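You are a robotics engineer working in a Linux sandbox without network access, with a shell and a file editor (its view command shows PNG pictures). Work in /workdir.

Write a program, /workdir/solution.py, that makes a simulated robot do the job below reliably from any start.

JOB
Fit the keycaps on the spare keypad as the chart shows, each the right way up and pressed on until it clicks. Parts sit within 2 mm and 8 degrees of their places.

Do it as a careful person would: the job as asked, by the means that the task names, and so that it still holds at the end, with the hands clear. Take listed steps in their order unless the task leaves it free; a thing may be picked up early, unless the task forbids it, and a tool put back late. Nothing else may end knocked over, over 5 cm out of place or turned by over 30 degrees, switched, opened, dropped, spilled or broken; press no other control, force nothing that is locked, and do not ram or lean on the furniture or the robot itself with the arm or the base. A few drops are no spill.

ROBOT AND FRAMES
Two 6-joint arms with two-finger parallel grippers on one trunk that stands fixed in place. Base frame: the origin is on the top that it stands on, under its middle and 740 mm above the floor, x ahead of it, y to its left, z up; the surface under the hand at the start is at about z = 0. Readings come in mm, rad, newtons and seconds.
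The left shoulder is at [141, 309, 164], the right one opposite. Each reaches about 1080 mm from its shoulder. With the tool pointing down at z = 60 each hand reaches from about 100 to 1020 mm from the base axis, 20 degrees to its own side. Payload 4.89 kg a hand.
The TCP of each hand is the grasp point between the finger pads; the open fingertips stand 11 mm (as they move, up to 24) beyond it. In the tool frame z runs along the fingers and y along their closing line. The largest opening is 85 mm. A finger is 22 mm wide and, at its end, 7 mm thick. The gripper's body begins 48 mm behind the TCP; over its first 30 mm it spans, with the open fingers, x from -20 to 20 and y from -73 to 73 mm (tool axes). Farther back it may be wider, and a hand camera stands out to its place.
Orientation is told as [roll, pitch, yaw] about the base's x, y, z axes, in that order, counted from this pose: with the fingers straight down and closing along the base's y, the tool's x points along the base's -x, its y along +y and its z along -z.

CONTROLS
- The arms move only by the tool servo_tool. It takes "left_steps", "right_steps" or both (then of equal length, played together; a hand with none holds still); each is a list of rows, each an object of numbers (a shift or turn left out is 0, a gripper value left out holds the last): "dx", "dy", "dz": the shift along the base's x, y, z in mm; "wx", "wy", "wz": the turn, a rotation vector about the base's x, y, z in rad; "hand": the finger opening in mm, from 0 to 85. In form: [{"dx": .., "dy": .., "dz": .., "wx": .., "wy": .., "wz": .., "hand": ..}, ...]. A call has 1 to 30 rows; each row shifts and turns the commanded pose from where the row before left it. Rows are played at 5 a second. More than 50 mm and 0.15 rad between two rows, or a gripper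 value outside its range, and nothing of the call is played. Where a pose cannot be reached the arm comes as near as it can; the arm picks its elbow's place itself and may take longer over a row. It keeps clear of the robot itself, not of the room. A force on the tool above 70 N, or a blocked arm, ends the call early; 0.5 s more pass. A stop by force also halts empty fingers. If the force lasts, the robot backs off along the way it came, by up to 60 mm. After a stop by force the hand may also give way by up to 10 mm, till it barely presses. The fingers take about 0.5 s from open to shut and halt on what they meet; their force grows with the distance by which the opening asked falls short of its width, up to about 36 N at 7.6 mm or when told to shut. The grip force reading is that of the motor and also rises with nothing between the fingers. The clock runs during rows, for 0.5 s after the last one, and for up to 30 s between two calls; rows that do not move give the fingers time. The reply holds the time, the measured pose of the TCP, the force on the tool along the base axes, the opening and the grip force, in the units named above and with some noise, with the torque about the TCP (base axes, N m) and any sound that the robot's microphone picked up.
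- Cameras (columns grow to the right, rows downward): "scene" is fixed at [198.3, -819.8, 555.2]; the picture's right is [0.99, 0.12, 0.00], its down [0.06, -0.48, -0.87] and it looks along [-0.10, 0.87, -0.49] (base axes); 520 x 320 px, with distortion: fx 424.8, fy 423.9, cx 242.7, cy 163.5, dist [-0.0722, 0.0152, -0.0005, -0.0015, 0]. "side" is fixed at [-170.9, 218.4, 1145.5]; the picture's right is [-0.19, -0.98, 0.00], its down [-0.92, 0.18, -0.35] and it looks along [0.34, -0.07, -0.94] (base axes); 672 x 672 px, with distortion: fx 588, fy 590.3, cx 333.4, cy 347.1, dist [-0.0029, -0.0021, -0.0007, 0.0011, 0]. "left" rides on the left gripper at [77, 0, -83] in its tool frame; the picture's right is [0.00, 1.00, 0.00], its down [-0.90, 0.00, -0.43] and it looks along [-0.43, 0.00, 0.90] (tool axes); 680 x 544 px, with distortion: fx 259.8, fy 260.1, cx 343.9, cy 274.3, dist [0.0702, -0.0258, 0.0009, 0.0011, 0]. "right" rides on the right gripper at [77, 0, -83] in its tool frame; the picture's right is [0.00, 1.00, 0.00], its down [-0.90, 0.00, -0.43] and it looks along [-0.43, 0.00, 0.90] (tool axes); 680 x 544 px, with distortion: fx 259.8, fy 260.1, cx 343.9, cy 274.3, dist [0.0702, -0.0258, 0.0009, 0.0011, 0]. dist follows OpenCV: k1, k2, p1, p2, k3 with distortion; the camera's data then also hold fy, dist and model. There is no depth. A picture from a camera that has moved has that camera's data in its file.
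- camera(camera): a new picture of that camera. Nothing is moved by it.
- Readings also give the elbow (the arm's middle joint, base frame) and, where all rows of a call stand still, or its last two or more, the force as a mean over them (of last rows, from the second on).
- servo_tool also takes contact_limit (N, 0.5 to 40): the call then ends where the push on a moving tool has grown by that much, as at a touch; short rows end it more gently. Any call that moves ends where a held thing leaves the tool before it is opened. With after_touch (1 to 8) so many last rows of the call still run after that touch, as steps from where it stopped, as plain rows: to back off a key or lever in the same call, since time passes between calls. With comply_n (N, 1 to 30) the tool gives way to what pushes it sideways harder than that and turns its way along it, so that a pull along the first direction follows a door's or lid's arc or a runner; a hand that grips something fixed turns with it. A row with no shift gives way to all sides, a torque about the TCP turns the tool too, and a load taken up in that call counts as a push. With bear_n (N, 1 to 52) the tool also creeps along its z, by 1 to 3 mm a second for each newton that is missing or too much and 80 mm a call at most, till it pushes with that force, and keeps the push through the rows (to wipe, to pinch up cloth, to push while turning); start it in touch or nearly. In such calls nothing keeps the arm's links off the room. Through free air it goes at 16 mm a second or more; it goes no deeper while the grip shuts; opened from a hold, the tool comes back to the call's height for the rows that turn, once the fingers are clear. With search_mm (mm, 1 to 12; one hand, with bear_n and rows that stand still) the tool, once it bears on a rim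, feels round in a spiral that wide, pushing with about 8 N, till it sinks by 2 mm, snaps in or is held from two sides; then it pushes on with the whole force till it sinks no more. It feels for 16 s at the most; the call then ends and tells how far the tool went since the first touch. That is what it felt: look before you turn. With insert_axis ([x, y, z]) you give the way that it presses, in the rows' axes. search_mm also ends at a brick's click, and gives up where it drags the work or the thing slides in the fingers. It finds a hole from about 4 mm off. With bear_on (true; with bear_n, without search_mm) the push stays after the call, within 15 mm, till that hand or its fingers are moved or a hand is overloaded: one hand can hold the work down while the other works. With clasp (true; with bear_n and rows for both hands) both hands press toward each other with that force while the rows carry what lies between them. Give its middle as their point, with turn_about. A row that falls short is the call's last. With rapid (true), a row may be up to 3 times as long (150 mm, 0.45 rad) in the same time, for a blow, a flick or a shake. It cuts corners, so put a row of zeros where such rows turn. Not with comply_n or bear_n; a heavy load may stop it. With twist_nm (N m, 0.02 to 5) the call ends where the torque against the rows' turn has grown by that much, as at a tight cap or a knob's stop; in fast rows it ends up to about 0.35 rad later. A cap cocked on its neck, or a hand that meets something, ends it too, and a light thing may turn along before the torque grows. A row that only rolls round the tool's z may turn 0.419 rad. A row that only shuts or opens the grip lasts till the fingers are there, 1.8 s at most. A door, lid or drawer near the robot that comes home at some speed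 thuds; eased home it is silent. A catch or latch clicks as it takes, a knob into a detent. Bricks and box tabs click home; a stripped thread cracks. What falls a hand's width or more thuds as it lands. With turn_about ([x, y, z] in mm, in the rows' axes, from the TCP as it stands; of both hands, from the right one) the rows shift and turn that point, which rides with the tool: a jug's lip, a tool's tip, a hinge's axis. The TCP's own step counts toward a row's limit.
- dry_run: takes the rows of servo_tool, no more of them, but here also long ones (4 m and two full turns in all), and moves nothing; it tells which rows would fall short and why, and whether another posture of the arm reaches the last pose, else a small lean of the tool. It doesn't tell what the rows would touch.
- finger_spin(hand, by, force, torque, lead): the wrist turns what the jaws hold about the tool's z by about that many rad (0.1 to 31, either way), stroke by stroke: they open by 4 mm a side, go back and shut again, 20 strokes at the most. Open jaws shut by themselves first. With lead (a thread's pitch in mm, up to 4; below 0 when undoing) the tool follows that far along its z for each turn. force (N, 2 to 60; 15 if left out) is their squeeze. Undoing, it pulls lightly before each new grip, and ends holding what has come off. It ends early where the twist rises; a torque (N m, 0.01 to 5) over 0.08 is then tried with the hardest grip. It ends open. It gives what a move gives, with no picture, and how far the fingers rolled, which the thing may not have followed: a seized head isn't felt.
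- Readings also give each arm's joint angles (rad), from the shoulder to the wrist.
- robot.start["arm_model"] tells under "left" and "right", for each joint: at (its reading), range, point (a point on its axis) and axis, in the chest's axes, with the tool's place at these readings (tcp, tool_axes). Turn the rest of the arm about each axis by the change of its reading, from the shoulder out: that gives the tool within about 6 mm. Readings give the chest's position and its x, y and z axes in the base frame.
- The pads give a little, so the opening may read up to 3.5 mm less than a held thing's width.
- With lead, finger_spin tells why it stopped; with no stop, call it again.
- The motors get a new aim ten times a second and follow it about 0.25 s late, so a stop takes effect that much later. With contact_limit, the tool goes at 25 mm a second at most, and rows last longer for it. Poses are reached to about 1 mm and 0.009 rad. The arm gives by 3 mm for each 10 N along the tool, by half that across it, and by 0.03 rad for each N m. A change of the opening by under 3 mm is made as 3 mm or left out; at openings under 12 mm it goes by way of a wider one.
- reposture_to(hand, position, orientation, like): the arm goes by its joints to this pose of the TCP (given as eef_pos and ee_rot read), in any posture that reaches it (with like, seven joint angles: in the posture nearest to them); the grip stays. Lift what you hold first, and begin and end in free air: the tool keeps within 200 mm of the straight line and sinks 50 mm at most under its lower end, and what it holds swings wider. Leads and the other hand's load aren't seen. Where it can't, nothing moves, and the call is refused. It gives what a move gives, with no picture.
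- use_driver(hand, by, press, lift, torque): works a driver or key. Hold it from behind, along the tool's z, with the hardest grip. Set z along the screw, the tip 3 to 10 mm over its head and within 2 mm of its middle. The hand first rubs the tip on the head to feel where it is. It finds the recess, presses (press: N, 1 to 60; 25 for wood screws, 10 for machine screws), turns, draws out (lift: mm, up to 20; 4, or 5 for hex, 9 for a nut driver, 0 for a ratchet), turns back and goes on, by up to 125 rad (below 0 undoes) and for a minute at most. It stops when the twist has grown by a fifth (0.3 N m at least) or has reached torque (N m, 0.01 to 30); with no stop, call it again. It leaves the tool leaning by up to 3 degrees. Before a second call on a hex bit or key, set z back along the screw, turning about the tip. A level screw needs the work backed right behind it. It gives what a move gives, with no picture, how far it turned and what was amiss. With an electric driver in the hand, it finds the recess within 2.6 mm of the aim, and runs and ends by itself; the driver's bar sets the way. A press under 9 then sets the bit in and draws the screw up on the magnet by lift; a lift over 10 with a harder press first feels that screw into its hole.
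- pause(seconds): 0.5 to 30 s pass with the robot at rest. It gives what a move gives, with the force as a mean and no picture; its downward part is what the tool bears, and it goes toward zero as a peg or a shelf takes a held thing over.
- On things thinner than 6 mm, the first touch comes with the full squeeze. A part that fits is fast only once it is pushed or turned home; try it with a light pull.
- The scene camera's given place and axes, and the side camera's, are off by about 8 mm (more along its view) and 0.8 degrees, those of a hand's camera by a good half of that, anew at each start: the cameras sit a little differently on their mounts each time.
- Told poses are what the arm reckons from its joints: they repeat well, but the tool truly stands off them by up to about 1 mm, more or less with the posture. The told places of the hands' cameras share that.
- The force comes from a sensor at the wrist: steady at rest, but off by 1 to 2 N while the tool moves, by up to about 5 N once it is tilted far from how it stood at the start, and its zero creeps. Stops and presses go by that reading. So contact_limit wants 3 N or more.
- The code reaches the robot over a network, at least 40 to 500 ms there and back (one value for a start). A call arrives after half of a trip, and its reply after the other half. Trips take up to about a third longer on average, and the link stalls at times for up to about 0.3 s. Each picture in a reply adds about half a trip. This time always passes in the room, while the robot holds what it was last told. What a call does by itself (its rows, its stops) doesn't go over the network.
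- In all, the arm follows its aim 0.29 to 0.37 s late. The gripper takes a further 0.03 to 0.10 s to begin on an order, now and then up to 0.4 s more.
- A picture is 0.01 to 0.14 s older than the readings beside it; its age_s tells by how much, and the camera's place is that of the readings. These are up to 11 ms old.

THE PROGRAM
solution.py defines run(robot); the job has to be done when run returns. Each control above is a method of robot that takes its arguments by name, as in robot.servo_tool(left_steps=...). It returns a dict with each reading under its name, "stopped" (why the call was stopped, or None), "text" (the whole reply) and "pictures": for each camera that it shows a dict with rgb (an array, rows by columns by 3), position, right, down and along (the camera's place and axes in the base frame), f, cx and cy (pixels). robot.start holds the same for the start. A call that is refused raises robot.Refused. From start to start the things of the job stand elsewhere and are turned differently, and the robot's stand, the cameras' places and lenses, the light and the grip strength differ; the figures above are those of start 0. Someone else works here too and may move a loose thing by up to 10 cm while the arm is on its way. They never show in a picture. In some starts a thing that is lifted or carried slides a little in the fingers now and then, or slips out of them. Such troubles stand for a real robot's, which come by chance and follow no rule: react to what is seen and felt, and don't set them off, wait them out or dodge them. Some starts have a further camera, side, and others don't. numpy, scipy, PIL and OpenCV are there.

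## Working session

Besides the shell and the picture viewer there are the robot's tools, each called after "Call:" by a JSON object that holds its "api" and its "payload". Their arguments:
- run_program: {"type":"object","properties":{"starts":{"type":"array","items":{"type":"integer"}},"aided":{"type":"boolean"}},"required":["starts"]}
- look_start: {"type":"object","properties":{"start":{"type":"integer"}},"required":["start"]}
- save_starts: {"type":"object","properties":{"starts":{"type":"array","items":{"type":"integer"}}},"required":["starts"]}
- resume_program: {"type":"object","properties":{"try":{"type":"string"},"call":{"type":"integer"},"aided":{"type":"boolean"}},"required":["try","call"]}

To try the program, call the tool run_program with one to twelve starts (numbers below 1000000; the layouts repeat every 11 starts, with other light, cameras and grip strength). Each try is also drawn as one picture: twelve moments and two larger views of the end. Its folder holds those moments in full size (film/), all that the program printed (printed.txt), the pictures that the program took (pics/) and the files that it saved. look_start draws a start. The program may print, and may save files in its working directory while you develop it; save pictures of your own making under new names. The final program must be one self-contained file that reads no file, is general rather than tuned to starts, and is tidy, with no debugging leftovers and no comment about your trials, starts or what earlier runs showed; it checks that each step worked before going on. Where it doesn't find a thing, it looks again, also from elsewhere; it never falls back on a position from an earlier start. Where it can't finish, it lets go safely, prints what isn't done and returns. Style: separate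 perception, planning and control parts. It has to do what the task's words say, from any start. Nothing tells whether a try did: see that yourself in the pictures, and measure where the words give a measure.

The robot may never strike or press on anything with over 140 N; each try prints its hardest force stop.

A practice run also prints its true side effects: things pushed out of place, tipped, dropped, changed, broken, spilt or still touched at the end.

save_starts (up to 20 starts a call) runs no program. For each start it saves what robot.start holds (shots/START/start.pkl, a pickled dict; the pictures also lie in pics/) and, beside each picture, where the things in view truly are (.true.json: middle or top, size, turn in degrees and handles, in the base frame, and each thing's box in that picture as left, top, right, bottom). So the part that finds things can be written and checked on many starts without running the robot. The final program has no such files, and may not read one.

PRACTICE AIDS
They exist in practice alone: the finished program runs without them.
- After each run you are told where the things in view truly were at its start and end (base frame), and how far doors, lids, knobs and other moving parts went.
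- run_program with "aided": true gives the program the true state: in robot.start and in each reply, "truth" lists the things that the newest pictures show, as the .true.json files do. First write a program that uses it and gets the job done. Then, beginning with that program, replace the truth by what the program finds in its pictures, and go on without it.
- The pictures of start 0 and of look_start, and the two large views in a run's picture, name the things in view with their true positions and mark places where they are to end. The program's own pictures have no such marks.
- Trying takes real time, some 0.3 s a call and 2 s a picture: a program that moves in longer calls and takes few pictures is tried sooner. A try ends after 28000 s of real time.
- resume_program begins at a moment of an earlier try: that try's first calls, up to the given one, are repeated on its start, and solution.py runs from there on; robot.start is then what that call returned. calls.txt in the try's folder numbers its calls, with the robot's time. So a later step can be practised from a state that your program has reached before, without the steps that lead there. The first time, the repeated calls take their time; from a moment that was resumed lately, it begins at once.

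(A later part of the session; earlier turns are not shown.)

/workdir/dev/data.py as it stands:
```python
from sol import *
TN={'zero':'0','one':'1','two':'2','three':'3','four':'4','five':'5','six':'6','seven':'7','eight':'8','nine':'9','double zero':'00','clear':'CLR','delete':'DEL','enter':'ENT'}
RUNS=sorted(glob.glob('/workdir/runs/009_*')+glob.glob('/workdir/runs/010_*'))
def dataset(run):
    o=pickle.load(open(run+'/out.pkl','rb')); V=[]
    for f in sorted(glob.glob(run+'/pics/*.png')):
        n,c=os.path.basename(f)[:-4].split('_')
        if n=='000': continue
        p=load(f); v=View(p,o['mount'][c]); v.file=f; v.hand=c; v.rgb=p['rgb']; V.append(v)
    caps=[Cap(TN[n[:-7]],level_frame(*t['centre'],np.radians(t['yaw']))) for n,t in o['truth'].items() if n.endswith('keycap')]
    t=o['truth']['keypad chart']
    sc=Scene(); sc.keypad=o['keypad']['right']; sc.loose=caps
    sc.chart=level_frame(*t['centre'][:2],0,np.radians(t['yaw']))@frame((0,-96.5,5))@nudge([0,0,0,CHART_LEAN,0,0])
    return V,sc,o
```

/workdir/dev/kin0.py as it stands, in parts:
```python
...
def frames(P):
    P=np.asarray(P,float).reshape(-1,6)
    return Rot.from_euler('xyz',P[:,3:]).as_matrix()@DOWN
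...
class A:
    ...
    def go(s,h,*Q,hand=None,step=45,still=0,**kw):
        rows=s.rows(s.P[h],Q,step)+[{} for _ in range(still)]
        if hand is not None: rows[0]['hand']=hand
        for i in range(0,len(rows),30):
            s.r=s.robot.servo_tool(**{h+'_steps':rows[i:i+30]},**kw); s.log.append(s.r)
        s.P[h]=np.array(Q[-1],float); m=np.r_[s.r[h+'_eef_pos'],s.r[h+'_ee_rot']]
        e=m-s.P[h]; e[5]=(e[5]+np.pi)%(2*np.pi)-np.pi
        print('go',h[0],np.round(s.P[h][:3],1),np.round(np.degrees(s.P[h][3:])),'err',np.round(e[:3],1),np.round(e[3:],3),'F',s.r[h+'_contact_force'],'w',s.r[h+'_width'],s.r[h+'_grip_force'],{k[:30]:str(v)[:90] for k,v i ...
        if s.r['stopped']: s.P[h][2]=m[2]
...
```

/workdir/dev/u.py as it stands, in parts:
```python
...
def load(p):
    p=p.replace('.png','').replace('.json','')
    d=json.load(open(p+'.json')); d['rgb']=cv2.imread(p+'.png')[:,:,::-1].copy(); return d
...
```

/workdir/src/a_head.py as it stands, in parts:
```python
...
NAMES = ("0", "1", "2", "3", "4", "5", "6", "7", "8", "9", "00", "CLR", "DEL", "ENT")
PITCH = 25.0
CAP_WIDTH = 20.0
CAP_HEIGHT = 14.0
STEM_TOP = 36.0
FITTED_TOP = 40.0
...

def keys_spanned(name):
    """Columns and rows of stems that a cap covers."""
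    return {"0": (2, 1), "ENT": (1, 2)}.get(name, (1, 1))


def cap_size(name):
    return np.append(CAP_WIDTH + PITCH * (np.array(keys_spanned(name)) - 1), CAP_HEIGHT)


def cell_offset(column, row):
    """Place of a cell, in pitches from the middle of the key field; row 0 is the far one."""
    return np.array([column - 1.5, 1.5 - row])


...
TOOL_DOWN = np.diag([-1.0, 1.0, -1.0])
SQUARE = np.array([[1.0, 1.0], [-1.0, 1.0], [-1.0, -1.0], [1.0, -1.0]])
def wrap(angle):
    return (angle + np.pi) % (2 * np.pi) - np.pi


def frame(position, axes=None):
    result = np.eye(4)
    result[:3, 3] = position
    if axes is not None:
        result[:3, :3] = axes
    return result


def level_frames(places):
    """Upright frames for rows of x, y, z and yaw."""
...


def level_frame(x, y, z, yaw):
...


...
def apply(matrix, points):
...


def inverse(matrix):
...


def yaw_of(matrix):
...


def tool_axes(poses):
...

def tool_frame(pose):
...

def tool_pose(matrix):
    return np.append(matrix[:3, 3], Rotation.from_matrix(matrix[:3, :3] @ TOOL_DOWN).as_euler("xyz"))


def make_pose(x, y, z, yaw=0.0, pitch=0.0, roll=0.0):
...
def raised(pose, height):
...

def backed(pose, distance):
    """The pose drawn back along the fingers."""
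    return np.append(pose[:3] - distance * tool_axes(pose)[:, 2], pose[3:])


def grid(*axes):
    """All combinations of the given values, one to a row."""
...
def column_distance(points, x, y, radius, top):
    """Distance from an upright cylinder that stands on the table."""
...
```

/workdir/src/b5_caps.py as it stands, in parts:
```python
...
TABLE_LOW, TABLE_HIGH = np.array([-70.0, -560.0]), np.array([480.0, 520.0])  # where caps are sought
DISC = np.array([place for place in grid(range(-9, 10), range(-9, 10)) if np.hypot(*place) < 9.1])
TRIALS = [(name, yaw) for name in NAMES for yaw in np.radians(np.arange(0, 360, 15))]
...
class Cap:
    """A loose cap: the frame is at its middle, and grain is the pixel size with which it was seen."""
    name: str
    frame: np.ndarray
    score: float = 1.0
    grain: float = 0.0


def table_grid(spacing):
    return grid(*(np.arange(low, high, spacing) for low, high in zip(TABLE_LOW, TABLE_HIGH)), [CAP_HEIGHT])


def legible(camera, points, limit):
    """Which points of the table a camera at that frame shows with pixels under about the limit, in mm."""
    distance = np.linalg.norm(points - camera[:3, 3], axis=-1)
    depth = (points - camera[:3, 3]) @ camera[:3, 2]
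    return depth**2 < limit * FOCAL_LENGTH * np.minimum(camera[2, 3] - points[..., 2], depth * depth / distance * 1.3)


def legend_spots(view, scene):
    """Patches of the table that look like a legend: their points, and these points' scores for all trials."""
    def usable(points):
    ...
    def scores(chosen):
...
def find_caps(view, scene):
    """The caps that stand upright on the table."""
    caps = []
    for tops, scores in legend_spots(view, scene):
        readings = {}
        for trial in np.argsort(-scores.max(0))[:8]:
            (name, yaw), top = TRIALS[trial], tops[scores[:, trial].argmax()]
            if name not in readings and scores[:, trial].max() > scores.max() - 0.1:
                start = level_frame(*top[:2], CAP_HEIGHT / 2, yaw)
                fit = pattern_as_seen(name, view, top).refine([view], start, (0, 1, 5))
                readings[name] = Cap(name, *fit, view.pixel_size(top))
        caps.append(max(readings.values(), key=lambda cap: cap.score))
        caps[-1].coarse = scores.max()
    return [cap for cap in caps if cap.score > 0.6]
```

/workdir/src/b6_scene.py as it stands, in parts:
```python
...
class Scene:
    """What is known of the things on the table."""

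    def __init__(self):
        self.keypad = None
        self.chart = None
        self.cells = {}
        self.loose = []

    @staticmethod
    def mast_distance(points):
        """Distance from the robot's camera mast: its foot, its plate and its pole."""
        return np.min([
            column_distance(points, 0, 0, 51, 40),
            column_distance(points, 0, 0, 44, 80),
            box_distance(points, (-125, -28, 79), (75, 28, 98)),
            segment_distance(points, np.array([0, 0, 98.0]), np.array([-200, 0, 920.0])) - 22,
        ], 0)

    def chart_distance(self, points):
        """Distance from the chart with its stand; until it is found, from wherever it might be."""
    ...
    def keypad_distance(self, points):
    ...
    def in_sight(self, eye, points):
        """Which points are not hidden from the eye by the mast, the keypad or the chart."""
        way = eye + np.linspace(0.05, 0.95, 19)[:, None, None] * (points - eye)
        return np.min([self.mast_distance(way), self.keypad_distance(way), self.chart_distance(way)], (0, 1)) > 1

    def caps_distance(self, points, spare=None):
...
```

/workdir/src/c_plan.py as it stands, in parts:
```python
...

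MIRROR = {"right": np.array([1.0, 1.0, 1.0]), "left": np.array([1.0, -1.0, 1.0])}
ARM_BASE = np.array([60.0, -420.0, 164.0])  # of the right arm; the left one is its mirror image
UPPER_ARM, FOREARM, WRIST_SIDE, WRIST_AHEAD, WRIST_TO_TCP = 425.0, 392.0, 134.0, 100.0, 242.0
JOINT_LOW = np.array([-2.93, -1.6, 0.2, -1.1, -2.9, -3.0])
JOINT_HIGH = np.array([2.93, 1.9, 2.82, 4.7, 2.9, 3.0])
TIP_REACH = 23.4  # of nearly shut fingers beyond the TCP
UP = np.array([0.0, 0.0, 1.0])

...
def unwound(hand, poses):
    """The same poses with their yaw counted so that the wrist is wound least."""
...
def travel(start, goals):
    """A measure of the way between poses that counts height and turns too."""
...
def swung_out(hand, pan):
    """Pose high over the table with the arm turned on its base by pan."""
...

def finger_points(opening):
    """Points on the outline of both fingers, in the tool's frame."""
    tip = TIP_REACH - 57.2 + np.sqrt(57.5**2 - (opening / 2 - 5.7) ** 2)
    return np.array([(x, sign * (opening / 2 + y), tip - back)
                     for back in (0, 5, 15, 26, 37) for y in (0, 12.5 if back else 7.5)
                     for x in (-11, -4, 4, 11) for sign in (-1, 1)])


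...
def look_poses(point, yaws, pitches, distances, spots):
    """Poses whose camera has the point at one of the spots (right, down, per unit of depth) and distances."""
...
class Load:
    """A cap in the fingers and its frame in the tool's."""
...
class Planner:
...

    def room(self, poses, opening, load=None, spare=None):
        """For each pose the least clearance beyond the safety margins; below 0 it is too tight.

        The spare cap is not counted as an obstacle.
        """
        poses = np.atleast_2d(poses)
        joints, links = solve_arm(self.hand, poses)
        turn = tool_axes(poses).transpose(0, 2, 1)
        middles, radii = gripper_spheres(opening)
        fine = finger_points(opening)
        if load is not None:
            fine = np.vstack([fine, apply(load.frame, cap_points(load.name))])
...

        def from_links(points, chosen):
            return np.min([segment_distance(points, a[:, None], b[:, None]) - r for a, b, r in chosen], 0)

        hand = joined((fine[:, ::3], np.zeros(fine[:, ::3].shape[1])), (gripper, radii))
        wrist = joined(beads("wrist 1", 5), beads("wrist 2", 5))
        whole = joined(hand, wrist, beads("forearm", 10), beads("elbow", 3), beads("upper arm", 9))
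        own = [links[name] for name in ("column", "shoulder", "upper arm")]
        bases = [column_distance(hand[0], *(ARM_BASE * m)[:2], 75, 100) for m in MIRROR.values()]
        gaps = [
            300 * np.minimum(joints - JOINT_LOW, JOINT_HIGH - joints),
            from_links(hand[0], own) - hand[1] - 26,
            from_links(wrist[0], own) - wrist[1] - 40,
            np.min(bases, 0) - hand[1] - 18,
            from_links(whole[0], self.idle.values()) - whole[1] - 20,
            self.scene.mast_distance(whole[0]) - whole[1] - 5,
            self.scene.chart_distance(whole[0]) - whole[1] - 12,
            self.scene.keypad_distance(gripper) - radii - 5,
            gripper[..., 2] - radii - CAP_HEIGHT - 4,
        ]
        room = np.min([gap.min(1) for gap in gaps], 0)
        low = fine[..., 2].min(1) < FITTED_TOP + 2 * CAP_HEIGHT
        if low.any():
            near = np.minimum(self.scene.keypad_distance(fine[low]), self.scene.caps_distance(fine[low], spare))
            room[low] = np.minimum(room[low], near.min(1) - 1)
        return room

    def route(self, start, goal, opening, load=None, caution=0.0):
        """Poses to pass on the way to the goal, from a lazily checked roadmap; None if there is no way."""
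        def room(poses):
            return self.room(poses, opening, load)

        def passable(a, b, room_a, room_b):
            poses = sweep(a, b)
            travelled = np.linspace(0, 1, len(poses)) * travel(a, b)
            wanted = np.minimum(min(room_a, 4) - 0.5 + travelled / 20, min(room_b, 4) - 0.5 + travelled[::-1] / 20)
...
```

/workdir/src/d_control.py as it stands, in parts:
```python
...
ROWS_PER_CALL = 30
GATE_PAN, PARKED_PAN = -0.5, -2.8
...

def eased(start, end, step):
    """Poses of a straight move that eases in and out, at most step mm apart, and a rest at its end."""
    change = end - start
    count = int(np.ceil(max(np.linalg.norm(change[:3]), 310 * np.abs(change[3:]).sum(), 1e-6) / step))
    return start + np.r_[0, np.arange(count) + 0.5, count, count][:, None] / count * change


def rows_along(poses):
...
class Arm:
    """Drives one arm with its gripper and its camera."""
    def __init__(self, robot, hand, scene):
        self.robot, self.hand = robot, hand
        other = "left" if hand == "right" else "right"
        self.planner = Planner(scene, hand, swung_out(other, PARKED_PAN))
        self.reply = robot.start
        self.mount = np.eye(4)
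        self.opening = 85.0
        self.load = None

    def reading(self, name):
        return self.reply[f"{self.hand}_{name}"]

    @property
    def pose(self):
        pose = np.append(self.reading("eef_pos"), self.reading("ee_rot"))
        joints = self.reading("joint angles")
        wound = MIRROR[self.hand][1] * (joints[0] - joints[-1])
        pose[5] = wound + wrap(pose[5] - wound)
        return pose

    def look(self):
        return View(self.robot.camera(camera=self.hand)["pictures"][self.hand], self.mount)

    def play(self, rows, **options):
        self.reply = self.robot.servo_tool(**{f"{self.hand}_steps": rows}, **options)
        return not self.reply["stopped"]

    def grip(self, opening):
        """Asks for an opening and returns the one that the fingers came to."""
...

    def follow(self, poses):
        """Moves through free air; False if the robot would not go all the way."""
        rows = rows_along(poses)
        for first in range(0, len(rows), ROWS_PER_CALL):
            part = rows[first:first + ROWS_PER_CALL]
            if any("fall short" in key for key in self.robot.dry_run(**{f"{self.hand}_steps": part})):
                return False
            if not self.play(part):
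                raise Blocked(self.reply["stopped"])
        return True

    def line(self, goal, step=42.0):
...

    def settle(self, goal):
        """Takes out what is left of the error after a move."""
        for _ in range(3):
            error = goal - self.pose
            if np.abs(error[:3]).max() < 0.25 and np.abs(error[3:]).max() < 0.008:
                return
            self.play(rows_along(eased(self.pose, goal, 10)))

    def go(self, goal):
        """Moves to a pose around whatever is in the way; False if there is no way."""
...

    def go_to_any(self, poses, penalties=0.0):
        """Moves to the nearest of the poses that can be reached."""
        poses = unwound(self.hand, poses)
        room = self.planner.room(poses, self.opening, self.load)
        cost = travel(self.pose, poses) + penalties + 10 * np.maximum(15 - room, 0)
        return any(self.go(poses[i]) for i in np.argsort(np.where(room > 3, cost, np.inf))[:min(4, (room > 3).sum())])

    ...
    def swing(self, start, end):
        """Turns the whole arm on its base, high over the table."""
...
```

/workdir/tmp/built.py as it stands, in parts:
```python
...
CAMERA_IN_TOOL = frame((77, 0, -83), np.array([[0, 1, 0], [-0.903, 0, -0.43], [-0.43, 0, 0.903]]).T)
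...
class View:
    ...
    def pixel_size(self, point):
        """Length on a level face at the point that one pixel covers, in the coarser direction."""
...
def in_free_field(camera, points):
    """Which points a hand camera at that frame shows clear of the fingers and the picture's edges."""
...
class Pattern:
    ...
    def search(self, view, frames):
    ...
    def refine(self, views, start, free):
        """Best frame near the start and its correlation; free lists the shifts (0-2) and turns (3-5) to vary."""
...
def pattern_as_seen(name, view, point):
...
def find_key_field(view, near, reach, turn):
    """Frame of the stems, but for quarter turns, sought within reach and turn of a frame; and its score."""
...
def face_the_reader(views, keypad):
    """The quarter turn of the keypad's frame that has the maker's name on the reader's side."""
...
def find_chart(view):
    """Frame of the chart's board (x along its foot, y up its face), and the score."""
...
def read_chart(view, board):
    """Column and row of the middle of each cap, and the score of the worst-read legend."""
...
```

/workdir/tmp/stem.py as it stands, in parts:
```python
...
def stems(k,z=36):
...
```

```bash
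cd /workdir; python3 - <<'E'
s=open('src/b5_caps.py').read()
s=s.replace("        caps[-1].coarse = scores.max()\n","").replace("if cap.score > 0.6]","if cap.score > LIKELY]")
s=s.replace("DISC = np.array","LIKELY, SURE = 0.87, 0.94  # correlations with a legend\nDISC = np.array",1)
s=s.replace('''"""A loose cap: the frame is at its middle, and grain is the pixel size with which it was seen."""''','''"""A cap: the frame is at its middle, and the score tells how well its legend was recognised."""''').replace("    grain: float = 0.0\n",'''
    @property
    def top(self):
        return apply(self.frame, [0, 0, CAP_HEIGHT / 2])

    def distance(self, other):
        return np.linalg.norm(self.frame[:3, 3] - other.frame[:3, 3])
''').replace("Cap(name, *fit, view.pixel_size(top))","Cap(name, *fit)")
s+='''def match_cap(view, expected, reach):
    """The cap that shows its legend within reach of where it is expected, at the same height and turn."""
    pattern = pattern_as_seen(expected.name, view, expected.top)
    shifts = np.arange(-reach, reach + 0.1)
    start, _ = pattern.search(view, expected.frame @ level_frames(grid(shifts, shifts, [0], [0])))
    return Cap(expected.name, *pattern.refine([view], start, (0, 1, 5)))


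'''
open('src/b5_caps.py','w').write(s)

s=open('src/b6_scene.py').read()
s=s.replace('''    @staticmethod
    def mast_distance''','''    def seat(self, name):
        """Frame of a cap that is fitted in its place."""
        return self.keypad @ frame([*PITCH * cell_offset(*self.cells[name]), FITTED_TOP - CAP_HEIGHT / 2])

    def note(self, caps):
        """Takes in caps just seen, in place of what was known of their places and names."""
        for cap in caps:
            if cap.score > SURE:
                self.loose = [old for old in self.loose if old.name != cap.name or old.score <= SURE]
            rivals = [old for old in self.loose if old.distance(cap) < 16]
            if cap.score > SURE or all(old.score < cap.score for old in rivals):
                self.loose = [old for old in self.loose if old not in rivals] + [cap]

    def forget(self, cap):
        self.loose = [old for old in self.loose if old is not cap]

    @staticmethod
    def bases_distance(points, top):
        return np.min([column_distance(points, *(ARM_BASE * mirror)[:2], 75, top) for mirror in MIRROR.values()], 0)

    @staticmethod
    def mast_distance''')
s=s.replace('''"""Which points are not hidden from the eye by the mast, the keypad or the chart."""''','''"""Which points are not hidden from the eye by the robot's fixed parts, the keypad or the chart."""''')
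s=s.replace("        return np.min([self.mast_distance(way), self.keypad_distance(way), self.chart_distance(way)], (0, 1)) > 1",
"        gaps = [self.mast_distance(way), self.bases_distance(way, 220), self.keypad_distance(way), self.chart_distance(way)]\n        return np.min(gaps, (0, 1)) > 1")
open('src/b6_scene.py','w').write(s)

s=open('src/a_head.py').read()
s=s.replace('''

def keys_spanned''','''
MIRROR = {"right": np.array([1.0, 1.0, 1.0]), "left": np.array([1.0, -1.0, 1.0])}
ARM_BASE = np.array([60.0, -420.0, 164.0])  # of the right arm; the left one is its mirror image
TIP_REACH = 23.4  # of nearly shut fingers beyond the TCP


def keys_spanned''',1)
s=s.replace('''def tool_pose(matrix):
    return np.append(matrix[:3, 3], Rotation.from_matrix(matrix[:3, :3] @ TOOL_DOWN).as_euler("xyz"))
''','''def tool_poses(frames):
    return np.hstack([frames[:, :3, 3], Rotation.from_matrix(frames[:, :3, :3] @ TOOL_DOWN).as_euler("xyz")])
''')
s=s.replace('''def backed(pose, distance):
    """The pose drawn back along the fingers."""
    return np.append(pose[:3] - distance * tool_axes(pose)[:, 2], pose[3:])
''','''def backed(poses, distance):
    """Poses drawn back along the fingers."""
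    return np.concatenate([poses[..., :3] - distance * tool_axes(poses)[..., 2], poses[..., 3:]], -1)
''')
open('src/a_head.py','w').write(s)

s=open('src/c_plan.py').read()
s=s.replace('''MIRROR = {"right": np.array([1.0, 1.0, 1.0]), "left": np.array([1.0, -1.0, 1.0])}
ARM_BASE = np.array([60.0, -420.0, 164.0])  # of the right arm; the left one is its mirror image
''','').replace("TIP_REACH = 23.4  # of nearly shut fingers beyond the TCP\n",'''GRIP_DEPTH = 5.5  # of the fingertips below a cap's top: they do not fit between the keys
APPROACH = 40.0  # from where a cap is looked at to where it is gripped
HOVER = 22.0  # of a carried cap over its fitted height
''')
s=s.replace("        bases = [column_distance(hand[0], *(ARM_BASE * m)[:2], 75, 100) for m in MIRROR.values()]\n","").replace("np.min(bases, 0) - hand[1] - 18","self.scene.bases_distance(hand[0], 100) - hand[1] - 18")
s=s.replace('''    name: str
    frame: np.ndarray


class Planner''','''    name: str
    frame: np.ndarray

    def poses(self, frames):
        """Tool poses that bring the cap to the frames."""
        return tool_poses(frames @ inverse(self.frame))


@dataclass
class Grasp:
    """A way to take a cap. A direct one holds it so that it can be fitted; the awkwardness of a plain one is 0."""
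    pose: np.ndarray
    width: float
    opening: float
    awkwardness: float
    direct: bool


class Planner''')
s=s.replace('''    def route(self''','''    def grasps(self, cap):
        """Ways in which this arm can take the cap, plainest first."""
        direct = self._grasps(cap, grid(range(4), [0], [0], [0, -6, 6], [12, 5]), True)
        direct = [grasp for grasp in direct if self.can_fit(Load(cap.name, inverse(tool_frame(grasp.pose)) @ cap.frame))]
        leaning = grid(range(4), [0, -15, 15, -22, 22, -30, 30, -45, 45], [0, -12, 12], [0, -6, 6, -11, 11], [12, 5])
        return direct if len(direct) > 3 else direct + self._grasps(cap, leaning, False)

    def _grasps(self, cap, choices, direct):
        """The grasps that have room, of rows of quarter turns, pitch, roll, offset along the pads and spare opening."""
        quarter, pitch, roll, offset, spare = choices.T
        poses = np.zeros((len(choices), 6))
        poses[:, 3:] = np.column_stack([np.radians(roll), np.radians(pitch), yaw_of(cap.frame) + quarter * np.pi / 2])
        width = cap_size(cap.name)[1 - quarter.astype(int) % 2]
        dip = 11 * np.abs(np.sin(poses[:, 4])) + (width + spare + 15) / 2 * np.abs(np.sin(poses[:, 3]))
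        poses[:, :2] = cap.frame[:2, 3] + offset[:, None] * np.column_stack([np.cos(poses[:, 5]), np.sin(poses[:, 5])])
        poses[:, 2] = np.where(dip > 0, 2.5 + dip, CAP_HEIGHT - GRIP_DEPTH)
        poses = unwound(self.hand, backed(poses, tip_reach(width)[:, None]))
        room = np.zeros(len(poses))
        for opening in np.unique(width + spare):
            chosen = width + spare == opening
            room[chosen] = np.min([self.room(backed(poses[chosen], way), opening, spare=cap)
                                   for way in (0, APPROACH / 2, APPROACH)], 0)
        awkwardness = (np.abs(pitch) + 2.5 * np.abs(roll) + 2 * np.abs(offset) + 8 * (spare < 10) + 6 * (width > CAP_WIDTH)
                       + 3 * np.maximum(5 - room, 0) + (0 if direct else 40))
        return [Grasp(poses[i], width[i], width[i] + spare[i], awkwardness[i], direct)
                for i in np.argsort(awkwardness) if room[i] > 0]

    def can_fit(self, load):
        over_seat = frame([0, 0, HOVER]) @ self.scene.seat(load.name)
        hover = unwound(self.hand, load.poses(over_seat[None]))[0]
        return self.room(np.array([hover, raised(hover, -HOVER)]), CAP_WIDTH + 6, touching=True).min() > 0

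    def rests(self, load, start):
        """Poses that set the carried cap down on a free spot where it can be taken plainly, nearest first."""
        spots = grid(np.arange(40, 400, 30), np.arange(-330, 331, 30), [CAP_HEIGHT / 2])
        free = np.minimum(self.scene.caps_distance(spots), self.scene.keypad_distance(spots))
        spots = spots[free > 30 + cap_size(load.name).max() / 2]
        plain = np.array([self.room(unwound(self.hand, np.column_stack([spots + 25 * UP, np.tile([0, 0, yaw], (len(spots), 1))])), 32)
                          for yaw in np.arange(4) * np.pi / 2])
        spots = spots[np.sort(plain, 0)[1] > 8]
        places = np.column_stack([np.repeat(spots, 4, 0), np.tile(np.arange(4) * np.pi / 2, len(spots))])
        poses = unwound(self.hand, load.poses(level_frames(places)))
        poses = poses[np.argsort(travel(start, poses))]
        return poses[np.min([self.room(backed(poses, way), 55, load) for way in (0, APPROACH)], 0) > 4]

    def lookouts(self, points, interest, start):
        """Poses high over the table that show the most interesting points, best first."""
        uniform = self.random.uniform
        poses = uniform((0, -420, 90, 0, -0.3, -np.pi), (400, 420, 230, 0, 0.5, np.pi), (700, 6))
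        poses = unwound(self.hand, poses)
        poses = poses[self.room(poses, 34) > 10]
        cameras = [tool_frame(pose) @ CAMERA_IN_TOOL for pose in poses]
        shown = np.array([in_free_field(camera, points) & legible(camera, points, 1.2) for camera in cameras])
        effort = 1 + travel(start, poses) / 1500
        best = np.argsort(-(shown @ interest) / effort)[:25]
        gain = [interest[shown[i]] @ self.scene.in_sight(cameras[i][:3, 3], points[shown[i]]) / effort[i] for i in best]
        return poses[best[np.argsort(gain)[::-1]]]

    def route(self''')
s=s.replace('''def finger_points(opening):
    """Points on the outline of both fingers, in the tool's frame."""
    tip = TIP_REACH - 57.2 + np.sqrt(57.5**2 - (opening / 2 - 5.7) ** 2)
''','''def tip_reach(opening):
    """How far the fingertips, which swing on links, stand beyond the TCP."""
    return TIP_REACH - 57.2 + np.sqrt(57.5**2 - (opening / 2 - 5.7) ** 2)


def finger_points(opening):
    """Points on the outline of both fingers, in the tool's frame."""
    tip = tip_reach(opening)
''')
s=s.replace("def room(self, poses, opening, load=None, spare=None):","def room(self, poses, opening, load=None, spare=None, touching=False):")
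s=s.replace("The spare cap is not counted as an obstacle.","The spare cap is no obstacle; when touching, nothing low is one for the fingers.")
s=s.replace("        if low.any():","        if low.any() and not touching:")
open('src/c_plan.py','w').write(s)

s=open('src/d_control.py').read()
s=s.replace('''

def eased(''','''

class Dropped(Exception):
    """The carried cap left the fingers."""


def eased(''',1)
s=s.replace('''        self.load = None

    def reading''','''        self.load = None
        self.keypad = None
        self.clicks = 0

    def reading''')
s=s.replace('''        self.reply = self.robot.servo_tool(**{f"{self.hand}_steps": rows}, **options)
        return not self.reply["stopped"]
''','''        """Plays rows; False if a force stopped them."""
        self.reply = self.robot.servo_tool(**{f"{self.hand}_steps": rows}, **options)
        self.clicks += sum(word in str(self.reply.get("heard")) for word in ("snap", "click"))
        if self.load is not None and self.reading("width") < self.opening - 5:
            raise Dropped(self.reply["stopped"])
        return not self.reply["stopped"]
''')
s=s.replace('''    def settle(self''','''    def feel(self, goal, step, force):
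        """Moves straight and slowly until it is there (True) or touches something (False)."""
        count = int(min(np.ceil(np.linalg.norm((goal - self.pose)[:3]) / step), ROWS_PER_CALL - 1))
        return self.play(rows_along(np.linspace(self.pose, goal, max(count, 1) + 1)) + [{}], contact_limit=force)

    def settle(self''')
s=s.replace('''    def go_to_any(self, poses, penalties=0.0):
        """Moves to the nearest of the poses that can be reached."""''','''    def go_near(self, poses):
        """Moves to the nearest of the poses that can be reached with room to spare."""''').replace(" + penalties + "," + ")
open('src/d_control.py','w').write(s)
E
cat > src/e_job.py <<'E'


# =============================================================================
# The job
# =============================================================================

CALIBRATION_VIEWS = (  # quarter turns, pitch, distance and spot in the picture
    (0, 0.0, 190, (0.0, -0.3)), (1, 0.0, 130, (0.25, -0.2)), (1, -0.3, 150, (-0.3, -0.5)),
    (2, 0.0, 190, (-0.5, -0.2)), (3, 0.0, 130, (-0.2, -0.4)), (3, 0.35, 170, (0.4, -0.2)),
)
FEELING_OFFSETS = np.vstack([[0, 0], 1.5 * np.eye(2), -1.5 * np.eye(2), 1.8 * SQUARE])
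STIFFNESS = 2.7  # N for each mm that the tool is asked to go deeper
PRESS_FORCES = (26, 40, 52, 60)
TRIES_PER_CAP = 8


class Failure(Exception):
    """The job cannot go on."""


class Job:
    """One arm works at a time, while the other stands turned away from the table."""

    def __init__(self, robot):
        self.scene = Scene()
        self.arms = {hand: Arm(robot, hand, self.scene) for hand in ("right", "left")}
        self.arm = self.arms["right"]
        self.missing = set(NAMES)
        self.tries = dict.fromkeys(NAMES, 0)

    def run(self):
        self.make_room()
        self.study_chart()
        self.find_keypad()
        self.calibrate()
        self.study_chart()
        self.survey()
        for turn in range(6):
            self.change_arms()
            if self.arm.keypad is None:
                self.calibrate()
            self.work(choosy=turn == 0)
            if not self.missing:
                self.inspect()
            if not self.missing:
                return

    # ---- Setting up ----

    def make_room(self):
        for arm in self.arms.values():
            arm.line(raised(arm.pose, swung_out(arm.hand, 0)[2] - arm.pose[2]))
            arm.grip(32)
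        idle = self.arms["left"]
        if not idle.swing(min(GATE_PAN, idle.reading("joint angles")[0]), PARKED_PAN):
            raise Failure("the left arm cannot be turned away")

    def change_arms(self):
        leaving = self.arm
        if not (leaving.go(swung_out(leaving.hand, GATE_PAN)) and leaving.swing(GATE_PAN, PARKED_PAN)):
            raise Failure(f"the {leaving.hand} arm cannot be turned away")
        self.arm = self.other_arm()
        if not self.arm.swing(PARKED_PAN, GATE_PAN):
            raise Failure(f"the {self.arm.hand} arm cannot be brought in")
        if self.arm.keypad is not None:
            self.scene.keypad = self.arm.keypad

    def other_arm(self):
        return next(arm for arm in self.arms.values() if arm is not self.arm)

    def study_chart(self):
        if self.scene.chart is not None:
            self.chart_view.frame = self.chart_view.told @ self.arm.mount
            self.scene.chart, _ = find_chart(self.chart_view)
            return
        for x, y in ((230, -30), (180, -180), (180, 140), (150, 0)):
            if self.arm.go(make_pose(x, y, 350, pitch=-0.7)):
                self.chart_view = self.arm.look()
                board, score = find_chart(self.chart_view)
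                cells, worst = read_chart(self.chart_view, board)
                if score > 0.8 and worst > 0.7:
                    self.scene.chart, self.scene.cells = board, cells
                    return
        raise Failure("the chart cannot be read")

    def find_keypad(self):
        for y in (0, 200, -200):
            if self.arm.go_near(look_poses([180, y, 30], [-0.5, 0, 0.5, np.pi], [0], [300], [(0, -0.3)])):
                field, score = find_key_field(self.arm.look(), level_frame(180, y, 0, 0), 160, np.pi / 4)
                if score > 0.9:
                    self.field = level_frame(*field[:2, 3], 0, yaw_of(field))
                    return
        raise Failure("the keypad was not found")

    def calibrate(self):
        """Finds the keypad and the camera's true mount together, from several looks at the bare stems."""
        arm, views = self.arm, []
        middle = self.field[:3, 3] + [0, 0, STEM_TOP]
        for farther in (1.0, 1.25):
            for quarter, pitch, distance, spot in CALIBRATION_VIEWS:
                yaws = quarter * np.pi / 2 + np.array([-0.4, 0, 0.4])
                if arm.go_near(look_poses(middle, yaws, [pitch], [distance * farther], [spot])):
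                    views.append(arm.look())
            keypad, arm.mount, misfit = calibrate(views, self.field)
            if misfit < 0.6:
                for view in views:
                    view.frame = view.told @ arm.mount
                arm.keypad = self.scene.keypad = face_the_reader(views, keypad)
                trace("CAL", arm.hand, arm.keypad[:2, 3], np.degrees(yaw_of(arm.keypad)), misfit)
                return
        raise Failure("the keypad cannot be measured")

    # ---- Finding caps ----

    def look_for_caps(self):
        view = self.arm.look()
        caps = [cap for cap in find_caps(view, self.scene) if cap.name in self.missing or cap.score < SURE]
        self.scene.note(caps)
        return view, caps

    def unseen(self):
        return self.missing - {cap.name for cap in self.scene.loose}

    def survey(self, around=(150, 0), spread=350, looks=6):
        """Looks over the table, first around a place, until every missing cap is known."""
        points = table_grid(25)
        points = points[self.scene.in_sight(np.array([150, 0, 600.0]), points)]
        interest = 1 / (1 + (np.linalg.norm(points[:, :2] - around, axis=1) / spread) ** 4)
        for _ in range(looks):
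            if not self.unseen():
                return
            if any(self.arm.go(pose) for pose in self.arm.planner.lookouts(points, interest, self.arm.pose)[:4]):
                view, _ = self.look_for_caps()
                shown = in_free_field(view.frame, points) & legible(view.frame, points, 1.2)
                interest[shown & self.scene.in_sight(view.frame[:3, 3], points)] *= 0.05
                trace("survey", self.arm.pose, "unseen", sorted(self.unseen()))

    # ---- Moving caps ----

    def work(self, choosy):
        """Fits the caps that this arm can take; a choosy arm leaves those that suit the other one better."""
        passed = []
        while self.missing:
            if self.unseen():
                self.survey()
            cap = self.next_cap(choosy, passed)
            if cap is None:
                return
            self.tries[cap.name] += 1
            try:
                if not self.handle(cap):
                    passed.append(cap.frame[:3, 3])
            except Dropped as trouble:
                trace("DROPPED", trouble, self.arm.pose)
                self.arm.load = None
                self.arm.grip(32)
                self.survey(self.arm.pose[:2], 80, 3)

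    def next_cap(self, choosy, passed):
        def awkwardness(arm, cap):
            return min((grasp.awkwardness for grasp in arm.planner.grasps(cap)), default=np.inf)

        waiting = [cap for cap in self.scene.loose if self.tries[cap.name] < TRIES_PER_CAP
                   and all(np.linalg.norm(cap.frame[:3, 3] - place) > 8 for place in passed)]
        waiting.sort(key=lambda cap: np.linalg.norm(cap.frame[:2, 3] - self.scene.keypad[:2, 3]))
        best = (np.inf, None)
        for cap in waiting:
            own = awkwardness(self.arm, cap)
            if own < 10:
                return cap
            if own < best[0] and not (choosy and own > awkwardness(self.other_arm(), cap)):
                best = (own, cap)
        return best[1]

    def handle(self, cap):
        """Takes a cap to its stem or to a better spot; False if this arm cannot get at it."""
        found = self.approach(cap)
        if found is None:
            return False
        cap, grasp = found
        if cap is not None and self.take(cap, grasp):
            if not (grasp.direct and cap.score > SURE and self.fit()):
                self.set_down()
        return True

    def approach(self, cap):
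        """Brings the open hand over the cap and finds it anew from close by."""
        arm, fresh = self.arm, False
        for _ in range(4):
            grasps = sorted(arm.planner.grasps(cap), key=lambda g: g.awkwardness + travel(arm.pose, backed(g.pose, APPROACH)) / 25)
            for grasp in grasps[:10]:
                over = backed(grasp.pose, APPROACH)
                near = fresh and travel(arm.pose, over) < 25
                if not fresh and not self.shows_well(over, cap):
                    break
                if abs(arm.opening - grasp.opening) > 2:
                    arm.grip(grasp.opening)
                if arm.go(over) and arm.can_reach(grasp.pose):
                    if near or (fresh and not self.shows_well(over, cap)):
                        return cap, grasp
                    break
            else:
                return None
            if not self.shows_well(arm.pose, cap):
                poses = look_poses(cap.top, np.arange(12) * np.pi / 6, [-0.3, 0, 0.3, 0.6], [140, 190], [(0, -0.05), (-0.5, -0.3), (0.5, -0.3)])
                if not arm.go_near(poses[[self.shows_well(pose, cap) for pose in poses]]):
                    return None
            _, caps = self.look_for_caps()
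            self.scene.forget(cap)
            cap = next((seen for seen in caps if seen.distance(cap) < 16), None)
            if cap is None:
                trace("not there")
                return None, None
            self.scene.loose = [old for old in self.scene.loose if old.distance(cap) > 16] + [cap]
            fresh = True
        return None

    def shows_well(self, pose, cap):
        camera = tool_frame(pose) @ CAMERA_IN_TOOL
        corners = apply(cap.frame, np.column_stack([SQUARE * 12, np.full(4, CAP_HEIGHT / 2)]))
        return (in_free_field(camera, cap.top) and legible(camera, cap.top, 0.95)
                and self.scene.in_sight(camera[:3, 3], corners).all())

    def take(self, cap, grasp):
        arm = self.arm
        over = backed(grasp.pose, APPROACH)
        if arm.feel(grasp.pose, 4, 6):
            arm.settle(grasp.pose)
            held = inverse(tool_frame(arm.pose)) @ cap.frame
            held[1, 3] = 0
            width = arm.grip(0)
            trace("take", cap.name, round(cap.score, 3), cap.frame[:2, 3], "grasp", np.degrees(grasp.pose[3:]), grasp.direct, round(grasp.awkwardness), "width", width, arm.reply["clock"])
            if abs(width - grasp.width) < 3.5:
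                self.scene.forget(cap)
                arm.load = Load(cap.name, held)
                arm.line(raised(over, 10) if grasp.direct else over, 25)
                return True
            arm.grip(grasp.opening)
        else:
            trace("touched on the way down", cap.name, arm.pose)
        arm.line(over, 25)
        return False

    def set_down(self):
        """Puts the carried cap on a free spot, from which it can be taken anew."""
        arm = self.arm
        for rest in arm.planner.rests(arm.load, arm.pose)[:8]:
            if arm.go(backed(rest, APPROACH)) and arm.can_reach(rest):
                arm.feel(backed(rest, 12), 4, 5) and arm.feel(raised(rest, -1), 1.5, 4)
                cap = Cap(arm.load.name, level_frame(*(tool_frame(rest) @ arm.load.frame)[:3, 3], yaw_of(tool_frame(rest) @ arm.load.frame)))
                trace("set down", cap.name, cap.frame[:2, 3], arm.pose[2] - rest[2])
                arm.load = None
                arm.grip(arm.opening + 10)
                arm.line(backed(rest, APPROACH), 25)
                self.scene.note([cap])
                return
        raise Failure("there is no place to put a cap down")

    # ---- Fitting ----

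    def fit(self):
        """Puts the carried cap on its stem and presses it home; False if it is still in the fingers."""
        arm, name = self.arm, self.arm.load.name
        seat = self.scene.seat(name)

        def over_seat(height):
            pose = unwound(arm.hand, arm.load.poses((frame([0, 0, height]) @ seat)[None]))[0]
            return pose * [1, 1, 1, 0, 0, 1]

        if not arm.go(over_seat(HOVER)):
            return False
        view = arm.look()
        tool = view.told @ inverse(CAMERA_IN_TOOL)
        tool = tool_frame(arm.pose)
        expected = Cap(name, tool @ arm.load.frame)
        seen = match_cap(view, expected, 4)
        shift = (inverse(tool) @ seen.frame - arm.load.frame)[:3, 3]
        trace("  in hand", shift, round(np.degrees(wrap(yaw_of(seen.frame) - yaw_of(expected.frame))), 1), round(seen.score, 3), "F", arm.reading("contact_force"))
        if seen.score < LIKELY or np.abs(shift).max() > 1.5:
            return False
        arm.load.frame[0, 3] += shift[0] / 2
        clicks = arm.clicks
        on_top = STEM_TOP + CAP_HEIGHT - FITTED_TOP
        for offset in FEELING_OFFSETS:
            aside = np.r_[offset, 0, 0, 0, 0]
            arm.line(over_seat(on_top + 2) + aside, 10)
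            arm.settle(over_seat(on_top + 2) + aside)
            free = arm.feel(over_seat(GRIP_DEPTH + 1) + aside, 1, 4)
            depth = over_seat(on_top)[2] - arm.pose[2]
            trace("  insert", offset, free, round(depth, 1), (arm.pose - over_seat(0))[:2], "F", arm.reading("contact_force"))
            if depth > 2:
                break
        else:
            arm.line(over_seat(HOVER), 10)
            return False
        arm.load = None
        arm.grip(arm.opening + 6)
        if self.press(name, clicks):
            self.missing.discard(name)
        return True

    def press(self, name, clicks):
        """Presses on a cap with the shut fingers, harder and harder, until it clicks."""
        arm = self.arm
        home = np.r_[self.scene.seat(name)[:2, 3], FITTED_TOP + TIP_REACH, 0, 0, arm.pose[5]]
        arm.line(raised(arm.pose, 14), 15)
        arm.grip(0)
        arm.feel(raised(home, -2), 1.5, 4)
        touch = arm.pose[2] - home[2]
        note = []
        if touch < 4:
            for force in PRESS_FORCES:
                if arm.clicks > clicks and note:
                    break
                deeper = (force - arm.reading("contact_force")[2]) / STIFFNESS
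                arm.play([{"dz": -deeper / 4}] * 4 + [{}])
                note.append((arm.reading("contact_force")[2], round(arm.pose[2] - home[2], 1), arm.reply.get("heard")))
        trace("  press", round(touch, 1), note, arm.reply["clock"])
        arm.play([{"dz": 10.0}] * 4)
        return arm.clicks > clicks

    def inspect(self):
        """Looks at the keypad, and counts a cap as missing unless its legend shows in its place."""
        middle = self.scene.keypad[:3, 3] + [0, 0, FITTED_TOP]
        self.arm.go_near(look_poses(middle, np.arange(8) * np.pi / 4, [0, 0.2], [150], [(0, -0.35)]))
        view = self.arm.look()
        out = []
        for name in NAMES:
            expected = Cap(name, self.scene.seat(name))
            seen = match_cap(view, expected, 2)
            out.append(f"{name}:{seen.score:.2f}/{seen.distance(expected):.1f}")
        trace("inspect", *out)


def trace(*words):
    np.set_printoptions(precision=1, suppress=True, linewidth=200)
    with open("trace.txt", "a") as file:
        print(*words, file=file)


def run(robot):
    job = Job(robot)
    try:
        job.run()
    except (Failure, Blocked, robot.Refused) as trouble:
        print("Stopped:", trouble)
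    print("Not fitted:", sorted(job.missing))
E
python3 - <<'E'
s=open('/workdir/src/d_control.py').read()
s=s.replace('''    def follow(self, poses):''','''    def allows(self, rows):
        return not any("fall short" in key for key in self.robot.dry_run(**{f"{self.hand}_steps": rows}))

    def can_reach(self, goal):
        return self.allows(rows_along(np.linspace(self.pose, goal, 5)))

    def follow(self, poses):''')
s=s.replace('''            if any("fall short" in key for key in self.robot.dry_run(**{f"{self.hand}_steps": part})):''','''            if not self.allows(part):''')
open('/workdir/src/d_control.py','w').write(s)
E
cat > tmp/t3.py <<'E'
import sys; sys.path.insert(0,'dev')
from data import *
V,sc,o=dataset(RUNS[0]); b,_=find_chart(V[0]); sc.cells,_=read_chart(V[0],b)
for h in ('left','right'):
    pl=Planner(sc,h,swung_out('left' if h=='right' else 'right',PARKED_PAN))
    for c in sc.loose:
        t=time.time(); G=pl.grasps(c); dt=time.time()-t
        if not G: print(h,c.name,'none'); continue
        g=G[0]; L=Load(c.name,inverse(tool_frame(g.pose))@c.frame); t=time.time(); R=pl.rests(L,g.pose); dt2=time.time()-t
        t=time.time(); r=pl.route(backed(g.pose,40),backed(R[0],40),20,L) if len(R) else None
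        cam=tool_frame(backed(g.pose,40))@CAMERA_IN_TOOL
        print(h,c.name,len(G),g.direct,round(g.awkwardness),np.degrees(g.pose[3:]).round(),round(dt,2),'rests',len(R),R[0][:3] if len(R) else None,round(dt2,2),'route',r and len(r),round(time.time()-t,2),in_free_field(cam,c.top),legible(cam,c.top,0.95))
pts=table_grid(25); t=time.time(); print(pl.lookouts(pts,np.ones(len(pts)),make_pose(200,0,200))[:3],time.time()-t)
E
timeout 300 python3 tmp/t3.py
```

```text
left 7 157 False 55 [  0. -15. -78.] 0.63 rests 71 [  40.   -233.91   28.08] 0.23 route 1 0.01 True True
left 8 18 True 0 [   0.    0. -183.] 0.05 rests 101 [ 40.   120.    32.04] 0.24 route 1 0.01 True True
left 9 11 True 9 [ 0.  0. 23.] 0.04 rests 101 [  40.   -240.     32.04] 0.23 route 1 0.01 True True
left 4 24 True 0 [   0.    0. -104.] 0.05 rests 101 [280.   240.    32.04] 0.23 route 1 0.01 True True
left 5 78 False 55 [   0.  -15. -130.] 0.68 rests 71 [  46.09 -240.     28.08] 0.23 route 1 0.01 True True
left 6 50 False 72 [   0.    0. -217.] 0.67 rests 102 [  29.   -240.     32.04] 0.23 route 1 0.01 True True
left 1 16 True 8 [   0.    0. -210.] 0.04 rests 101 [ 40.   120.    32.04] 0.22 route 1 0.01 True True
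left 2 1 False 118 [  12.  -15. -209.] 0.62 rests 62 [  39.96 -235.11   31.75] 0.22 route 2 0.11 True True
left 3 284 False 55 [  0. -15. 128.] 0.63 rests 71 [160.   173.91  28.08] 0.23 route 1 0.01 True True
left CLR 4 True 19 [  0.   0. -12.] 0.03 rests 102 [166.    60.    32.04] 0.23 route 1 0.01 True True
left DEL 8 True 0 [   0.    0. -116.] 0.03 rests 101 [  40.   -240.     32.04] 0.23 route 1 0.01 True True
left 00 386 False 55 [ 0. 15. 11.] 0.66 rests 89 [  46.09 -240.     28.08] 0.23 route 1 0.01 True True
left 0 18 True 0 [  0.   0. -43.] 0.05 rests 75 [280.   120.    32.04] 0.17 route 1 0.01 True True
left ENT 18 True 0 [  0.   0. -62.] 0.05 rests 75 [280.   120.    32.04] 0.17 route 3 0.63 True True
right 7 103 False 70 [  0. -30. -78.] 0.63 rests 37 [160.    71.77  28.39] 0.21 route 2 1.17 True False
right 8 18 True 0 [  0.   0. 177.] 0.06 rests 95 [160.    60.    32.04] 0.2 route 1 0.01 True True
right 9 136 False 73 [  0. -15. 203.] 0.7 rests 71 [160.    59.91  28.08] 0.21 route 2 0.07 True True
right 4 8 True 22 [  0.   0. -14.] 0.03 rests 95 [214.   240.    32.04] 0.21 route 1 0.01 True True
right 5 96 False 70 [ 0. 30. 50.] 0.68 rests 40 [160.    71.77  28.39] 0.21 route 2 0.17 True True
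right 6 49 False 72 [  0.   0. 143.] 0.66 rests 91 [149.    60.    32.04] 0.2 route 2 0.11 True True
right 1 24 True 0 [ 0.  0. 60.] 0.05 rests 95 [ 40.   210.    32.04] 0.21 route 1 0.01 True True
right 2 40 False 89 [  0.  45. -29.] 0.62 rests 13 [190.    76.64  26.92] 0.2 route 3 1.98 True True
right 3 24 True 0 [  0.   0. -52.] 0.05 rests 95 [160.   270.    32.04] 0.21 route 2 0.05 True True
right CLR 4 True 19 [  0.   0. -12.] 0.03 rests 95 [166.    60.    32.04] 0.21 route 1 0.01 True True
right DEL 183 False 62 [   0.  -22. -116.] 0.69 rests 58 [160.    68.82  28.45] 0.21 route 2 0.17 True False
right 00 24 True 0 [  0.   0. -79.] 0.05 rests 95 [160.    60.    32.04] 0.2 route 3 0.38 True True
right 0 24 True 0 [  0.   0. 137.] 0.06 rests 69 [190.   210.    32.04] 0.15 route 1 0.01 True True
right ENT 208 False 61 [ 0. 15. 28.] 0.64 rests 50 [190.   215.48  25.82] 0.16 route 2 0.17 True True
[[264.06 204.6  171.81   0.     0.38  -1.13]
 [137.42  81.33 195.73   0.     0.25  -1.48]
 [201.63  48.08 210.65   0.     0.23  -1.64]] 0.14763140678405762
```

```bash
cd /workdir; cat src/*.py > solution.py; python3 -c "import solution"
```

```text
(no output)
```

Call:
{"api": "run_program", "payload": {"starts": [22,24]}}

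```text
start 22: the program ran to its end; ended at 1261 s after 978 calls; force stops 0; side effects: none; picture: runs/011_start22/film.png
truly, at the start (base frame, mm): seven keycap middle [26.0, -231.0, 7.0], turned -1.0 degrees; eight keycap middle [-2.0, 303.0, 7.0], turned 102.0 degrees; nine keycap middle [87.0, -132.0, 7.0], turned -67.0 degrees; four keycap middle [186.0, 197.0, 7.0], turned 109.0 degrees; five keycap middle [139.0, -181.0, 7.0], turned -116.0 degrees; six keycap middle [30.0, 154.0, 7.0], turned 24.0 degrees; one keycap middle [218.0, 266.0, 7.0], turned 125.0 degrees; two keycap middle [67.0, -309.0, 7.0], turned 55.0 degrees; three keycap middle [82.0, 201.0, 7.0], turned -124.0 degrees; clear keycap middle [243.0, 98.0, 7.0], turned 63.0 degrees; delete keycap middle [68.0, -252.0, 7.0], turned 99.0 degrees; double zero keycap middle [130.0, -235.0, 7.0], turned 112.0 degrees; zero keycap middle [345.0, 274.0, 7.0], turned -27.0 degrees; enter keycap middle [234.0, -254.0, 7.0], turned -150.0 degrees; keypad chart middle [449.0, -80.0, 133.0], turned -105.0 degrees
truly, at the end (base frame, mm): seven keycap middle [206.0, 29.0, 33.0], turned -91.0 degrees; eight keycap middle [206.0, 4.0, 33.0], turned -91.0 degrees; nine keycap middle [206.0, -21.0, 33.0], turned -91.0 degrees; four keycap middle [181.0, 30.0, 33.0], turned -90.0 degrees; five keycap middle [181.0, 5.0, 33.0], turned -90.0 degrees; six keycap middle [181.0, -20.0, 33.0], turned -90.0 degrees; one keycap middle [156.0, 30.0, 33.0], turned -90.0 degrees; two keycap middle [156.0, 5.0, 33.0], turned -90.0 degrees; three keycap middle [156.0, -20.0, 33.0], turned -89.0 degrees; clear keycap middle [206.0, -46.0, 33.0], turned -90.0 degrees; delete keycap middle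 [220.0, -120.0, 7.0], turned -90.0 degrees; double zero keycap middle [131.0, -21.0, 33.0], turned -89.0 degrees; zero keycap middle [131.0, 17.0, 33.0], turned -90.0 degrees; enter keycap middle [130.0, -150.0, 7.0], turned -90.0 degrees
Not fitted: ['DEL', 'ENT']

start 24: the program ran to its end; ended at 1802 s after 1514 calls; force stops 0; side effects: none; picture: runs/011_start24/film.png
truly, at the start (base frame, mm): seven keycap middle [6.0, -298.0, 7.0], turned -78.0 degrees; eight keycap middle [99.0, 90.0, 7.0], turned 177.0 degrees; nine keycap middle [85.0, -194.0, 7.0], turned -67.0 degrees; four keycap middle [250.0, 192.0, 7.0], turned -104.0 degrees; five keycap middle [165.0, -331.0, 7.0], turned -130.0 degrees; six keycap middle [70.0, -110.0, 7.0], turned 143.0 degrees; one keycap middle [88.0, 173.0, 7.0], turned 60.0 degrees; two keycap middle [175.0, -428.0, 7.0], turned 61.0 degrees; three keycap middle [107.0, 240.0, 7.0], turned -52.0 degrees; clear keycap middle [101.0, 39.0, 7.0], turned -12.0 degrees; delete keycap middle [115.0, -269.0, 7.0], turned -26.0 degrees; double zero keycap middle [-5.0, -148.0, 7.0], turned -79.0 degrees; zero keycap middle [192.0, 124.0, 7.0], turned 137.0 degrees; enter keycap middle [197.0, -258.0, 7.0], turned 28.0 degrees; keypad chart middle [350.0, -175.0, 133.0], turned -84.0 degrees
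truly, at the end (base frame, mm): seven keycap middle [221.0, 89.0, 7.0], turned -90.0 degrees; eight keycap middle [206.0, -95.0, 33.0], turned -90.0 degrees; nine keycap middle [85.0, -194.0, 7.0], turned -67.0 degrees; four keycap middle [181.0, -70.0, 33.0], turned -91.0 degrees; five keycap middle [130.0, -241.0, 7.0], turned -90.0 degrees; six keycap middle [181.0, -120.0, 33.0], turned -90.0 degrees; one keycap middle [161.0, 60.0, 7.0], turned -90.0 degrees; two keycap middle [156.0, -95.0, 33.0], turned -90.0 degrees; three keycap middle [156.0, -120.0, 33.0], turned -90.0 degrees; clear keycap middle [206.0, -146.0, 33.0], turned -90.0 degrees; delete keycap middle [181.0, -146.0, 33.0], turned -90.0 degrees; double zero keycap middle [131.0, -120.0, 33.0], turned -90.0 degrees; zero keycap middle [131.0, -83.0, 33.0], turned -90.0 degrees; enter keycap middle [191.0, -270.0, 7.0], turned -90.0 degrees
Not fitted: ['1', '5', '7', '9', 'ENT']
```

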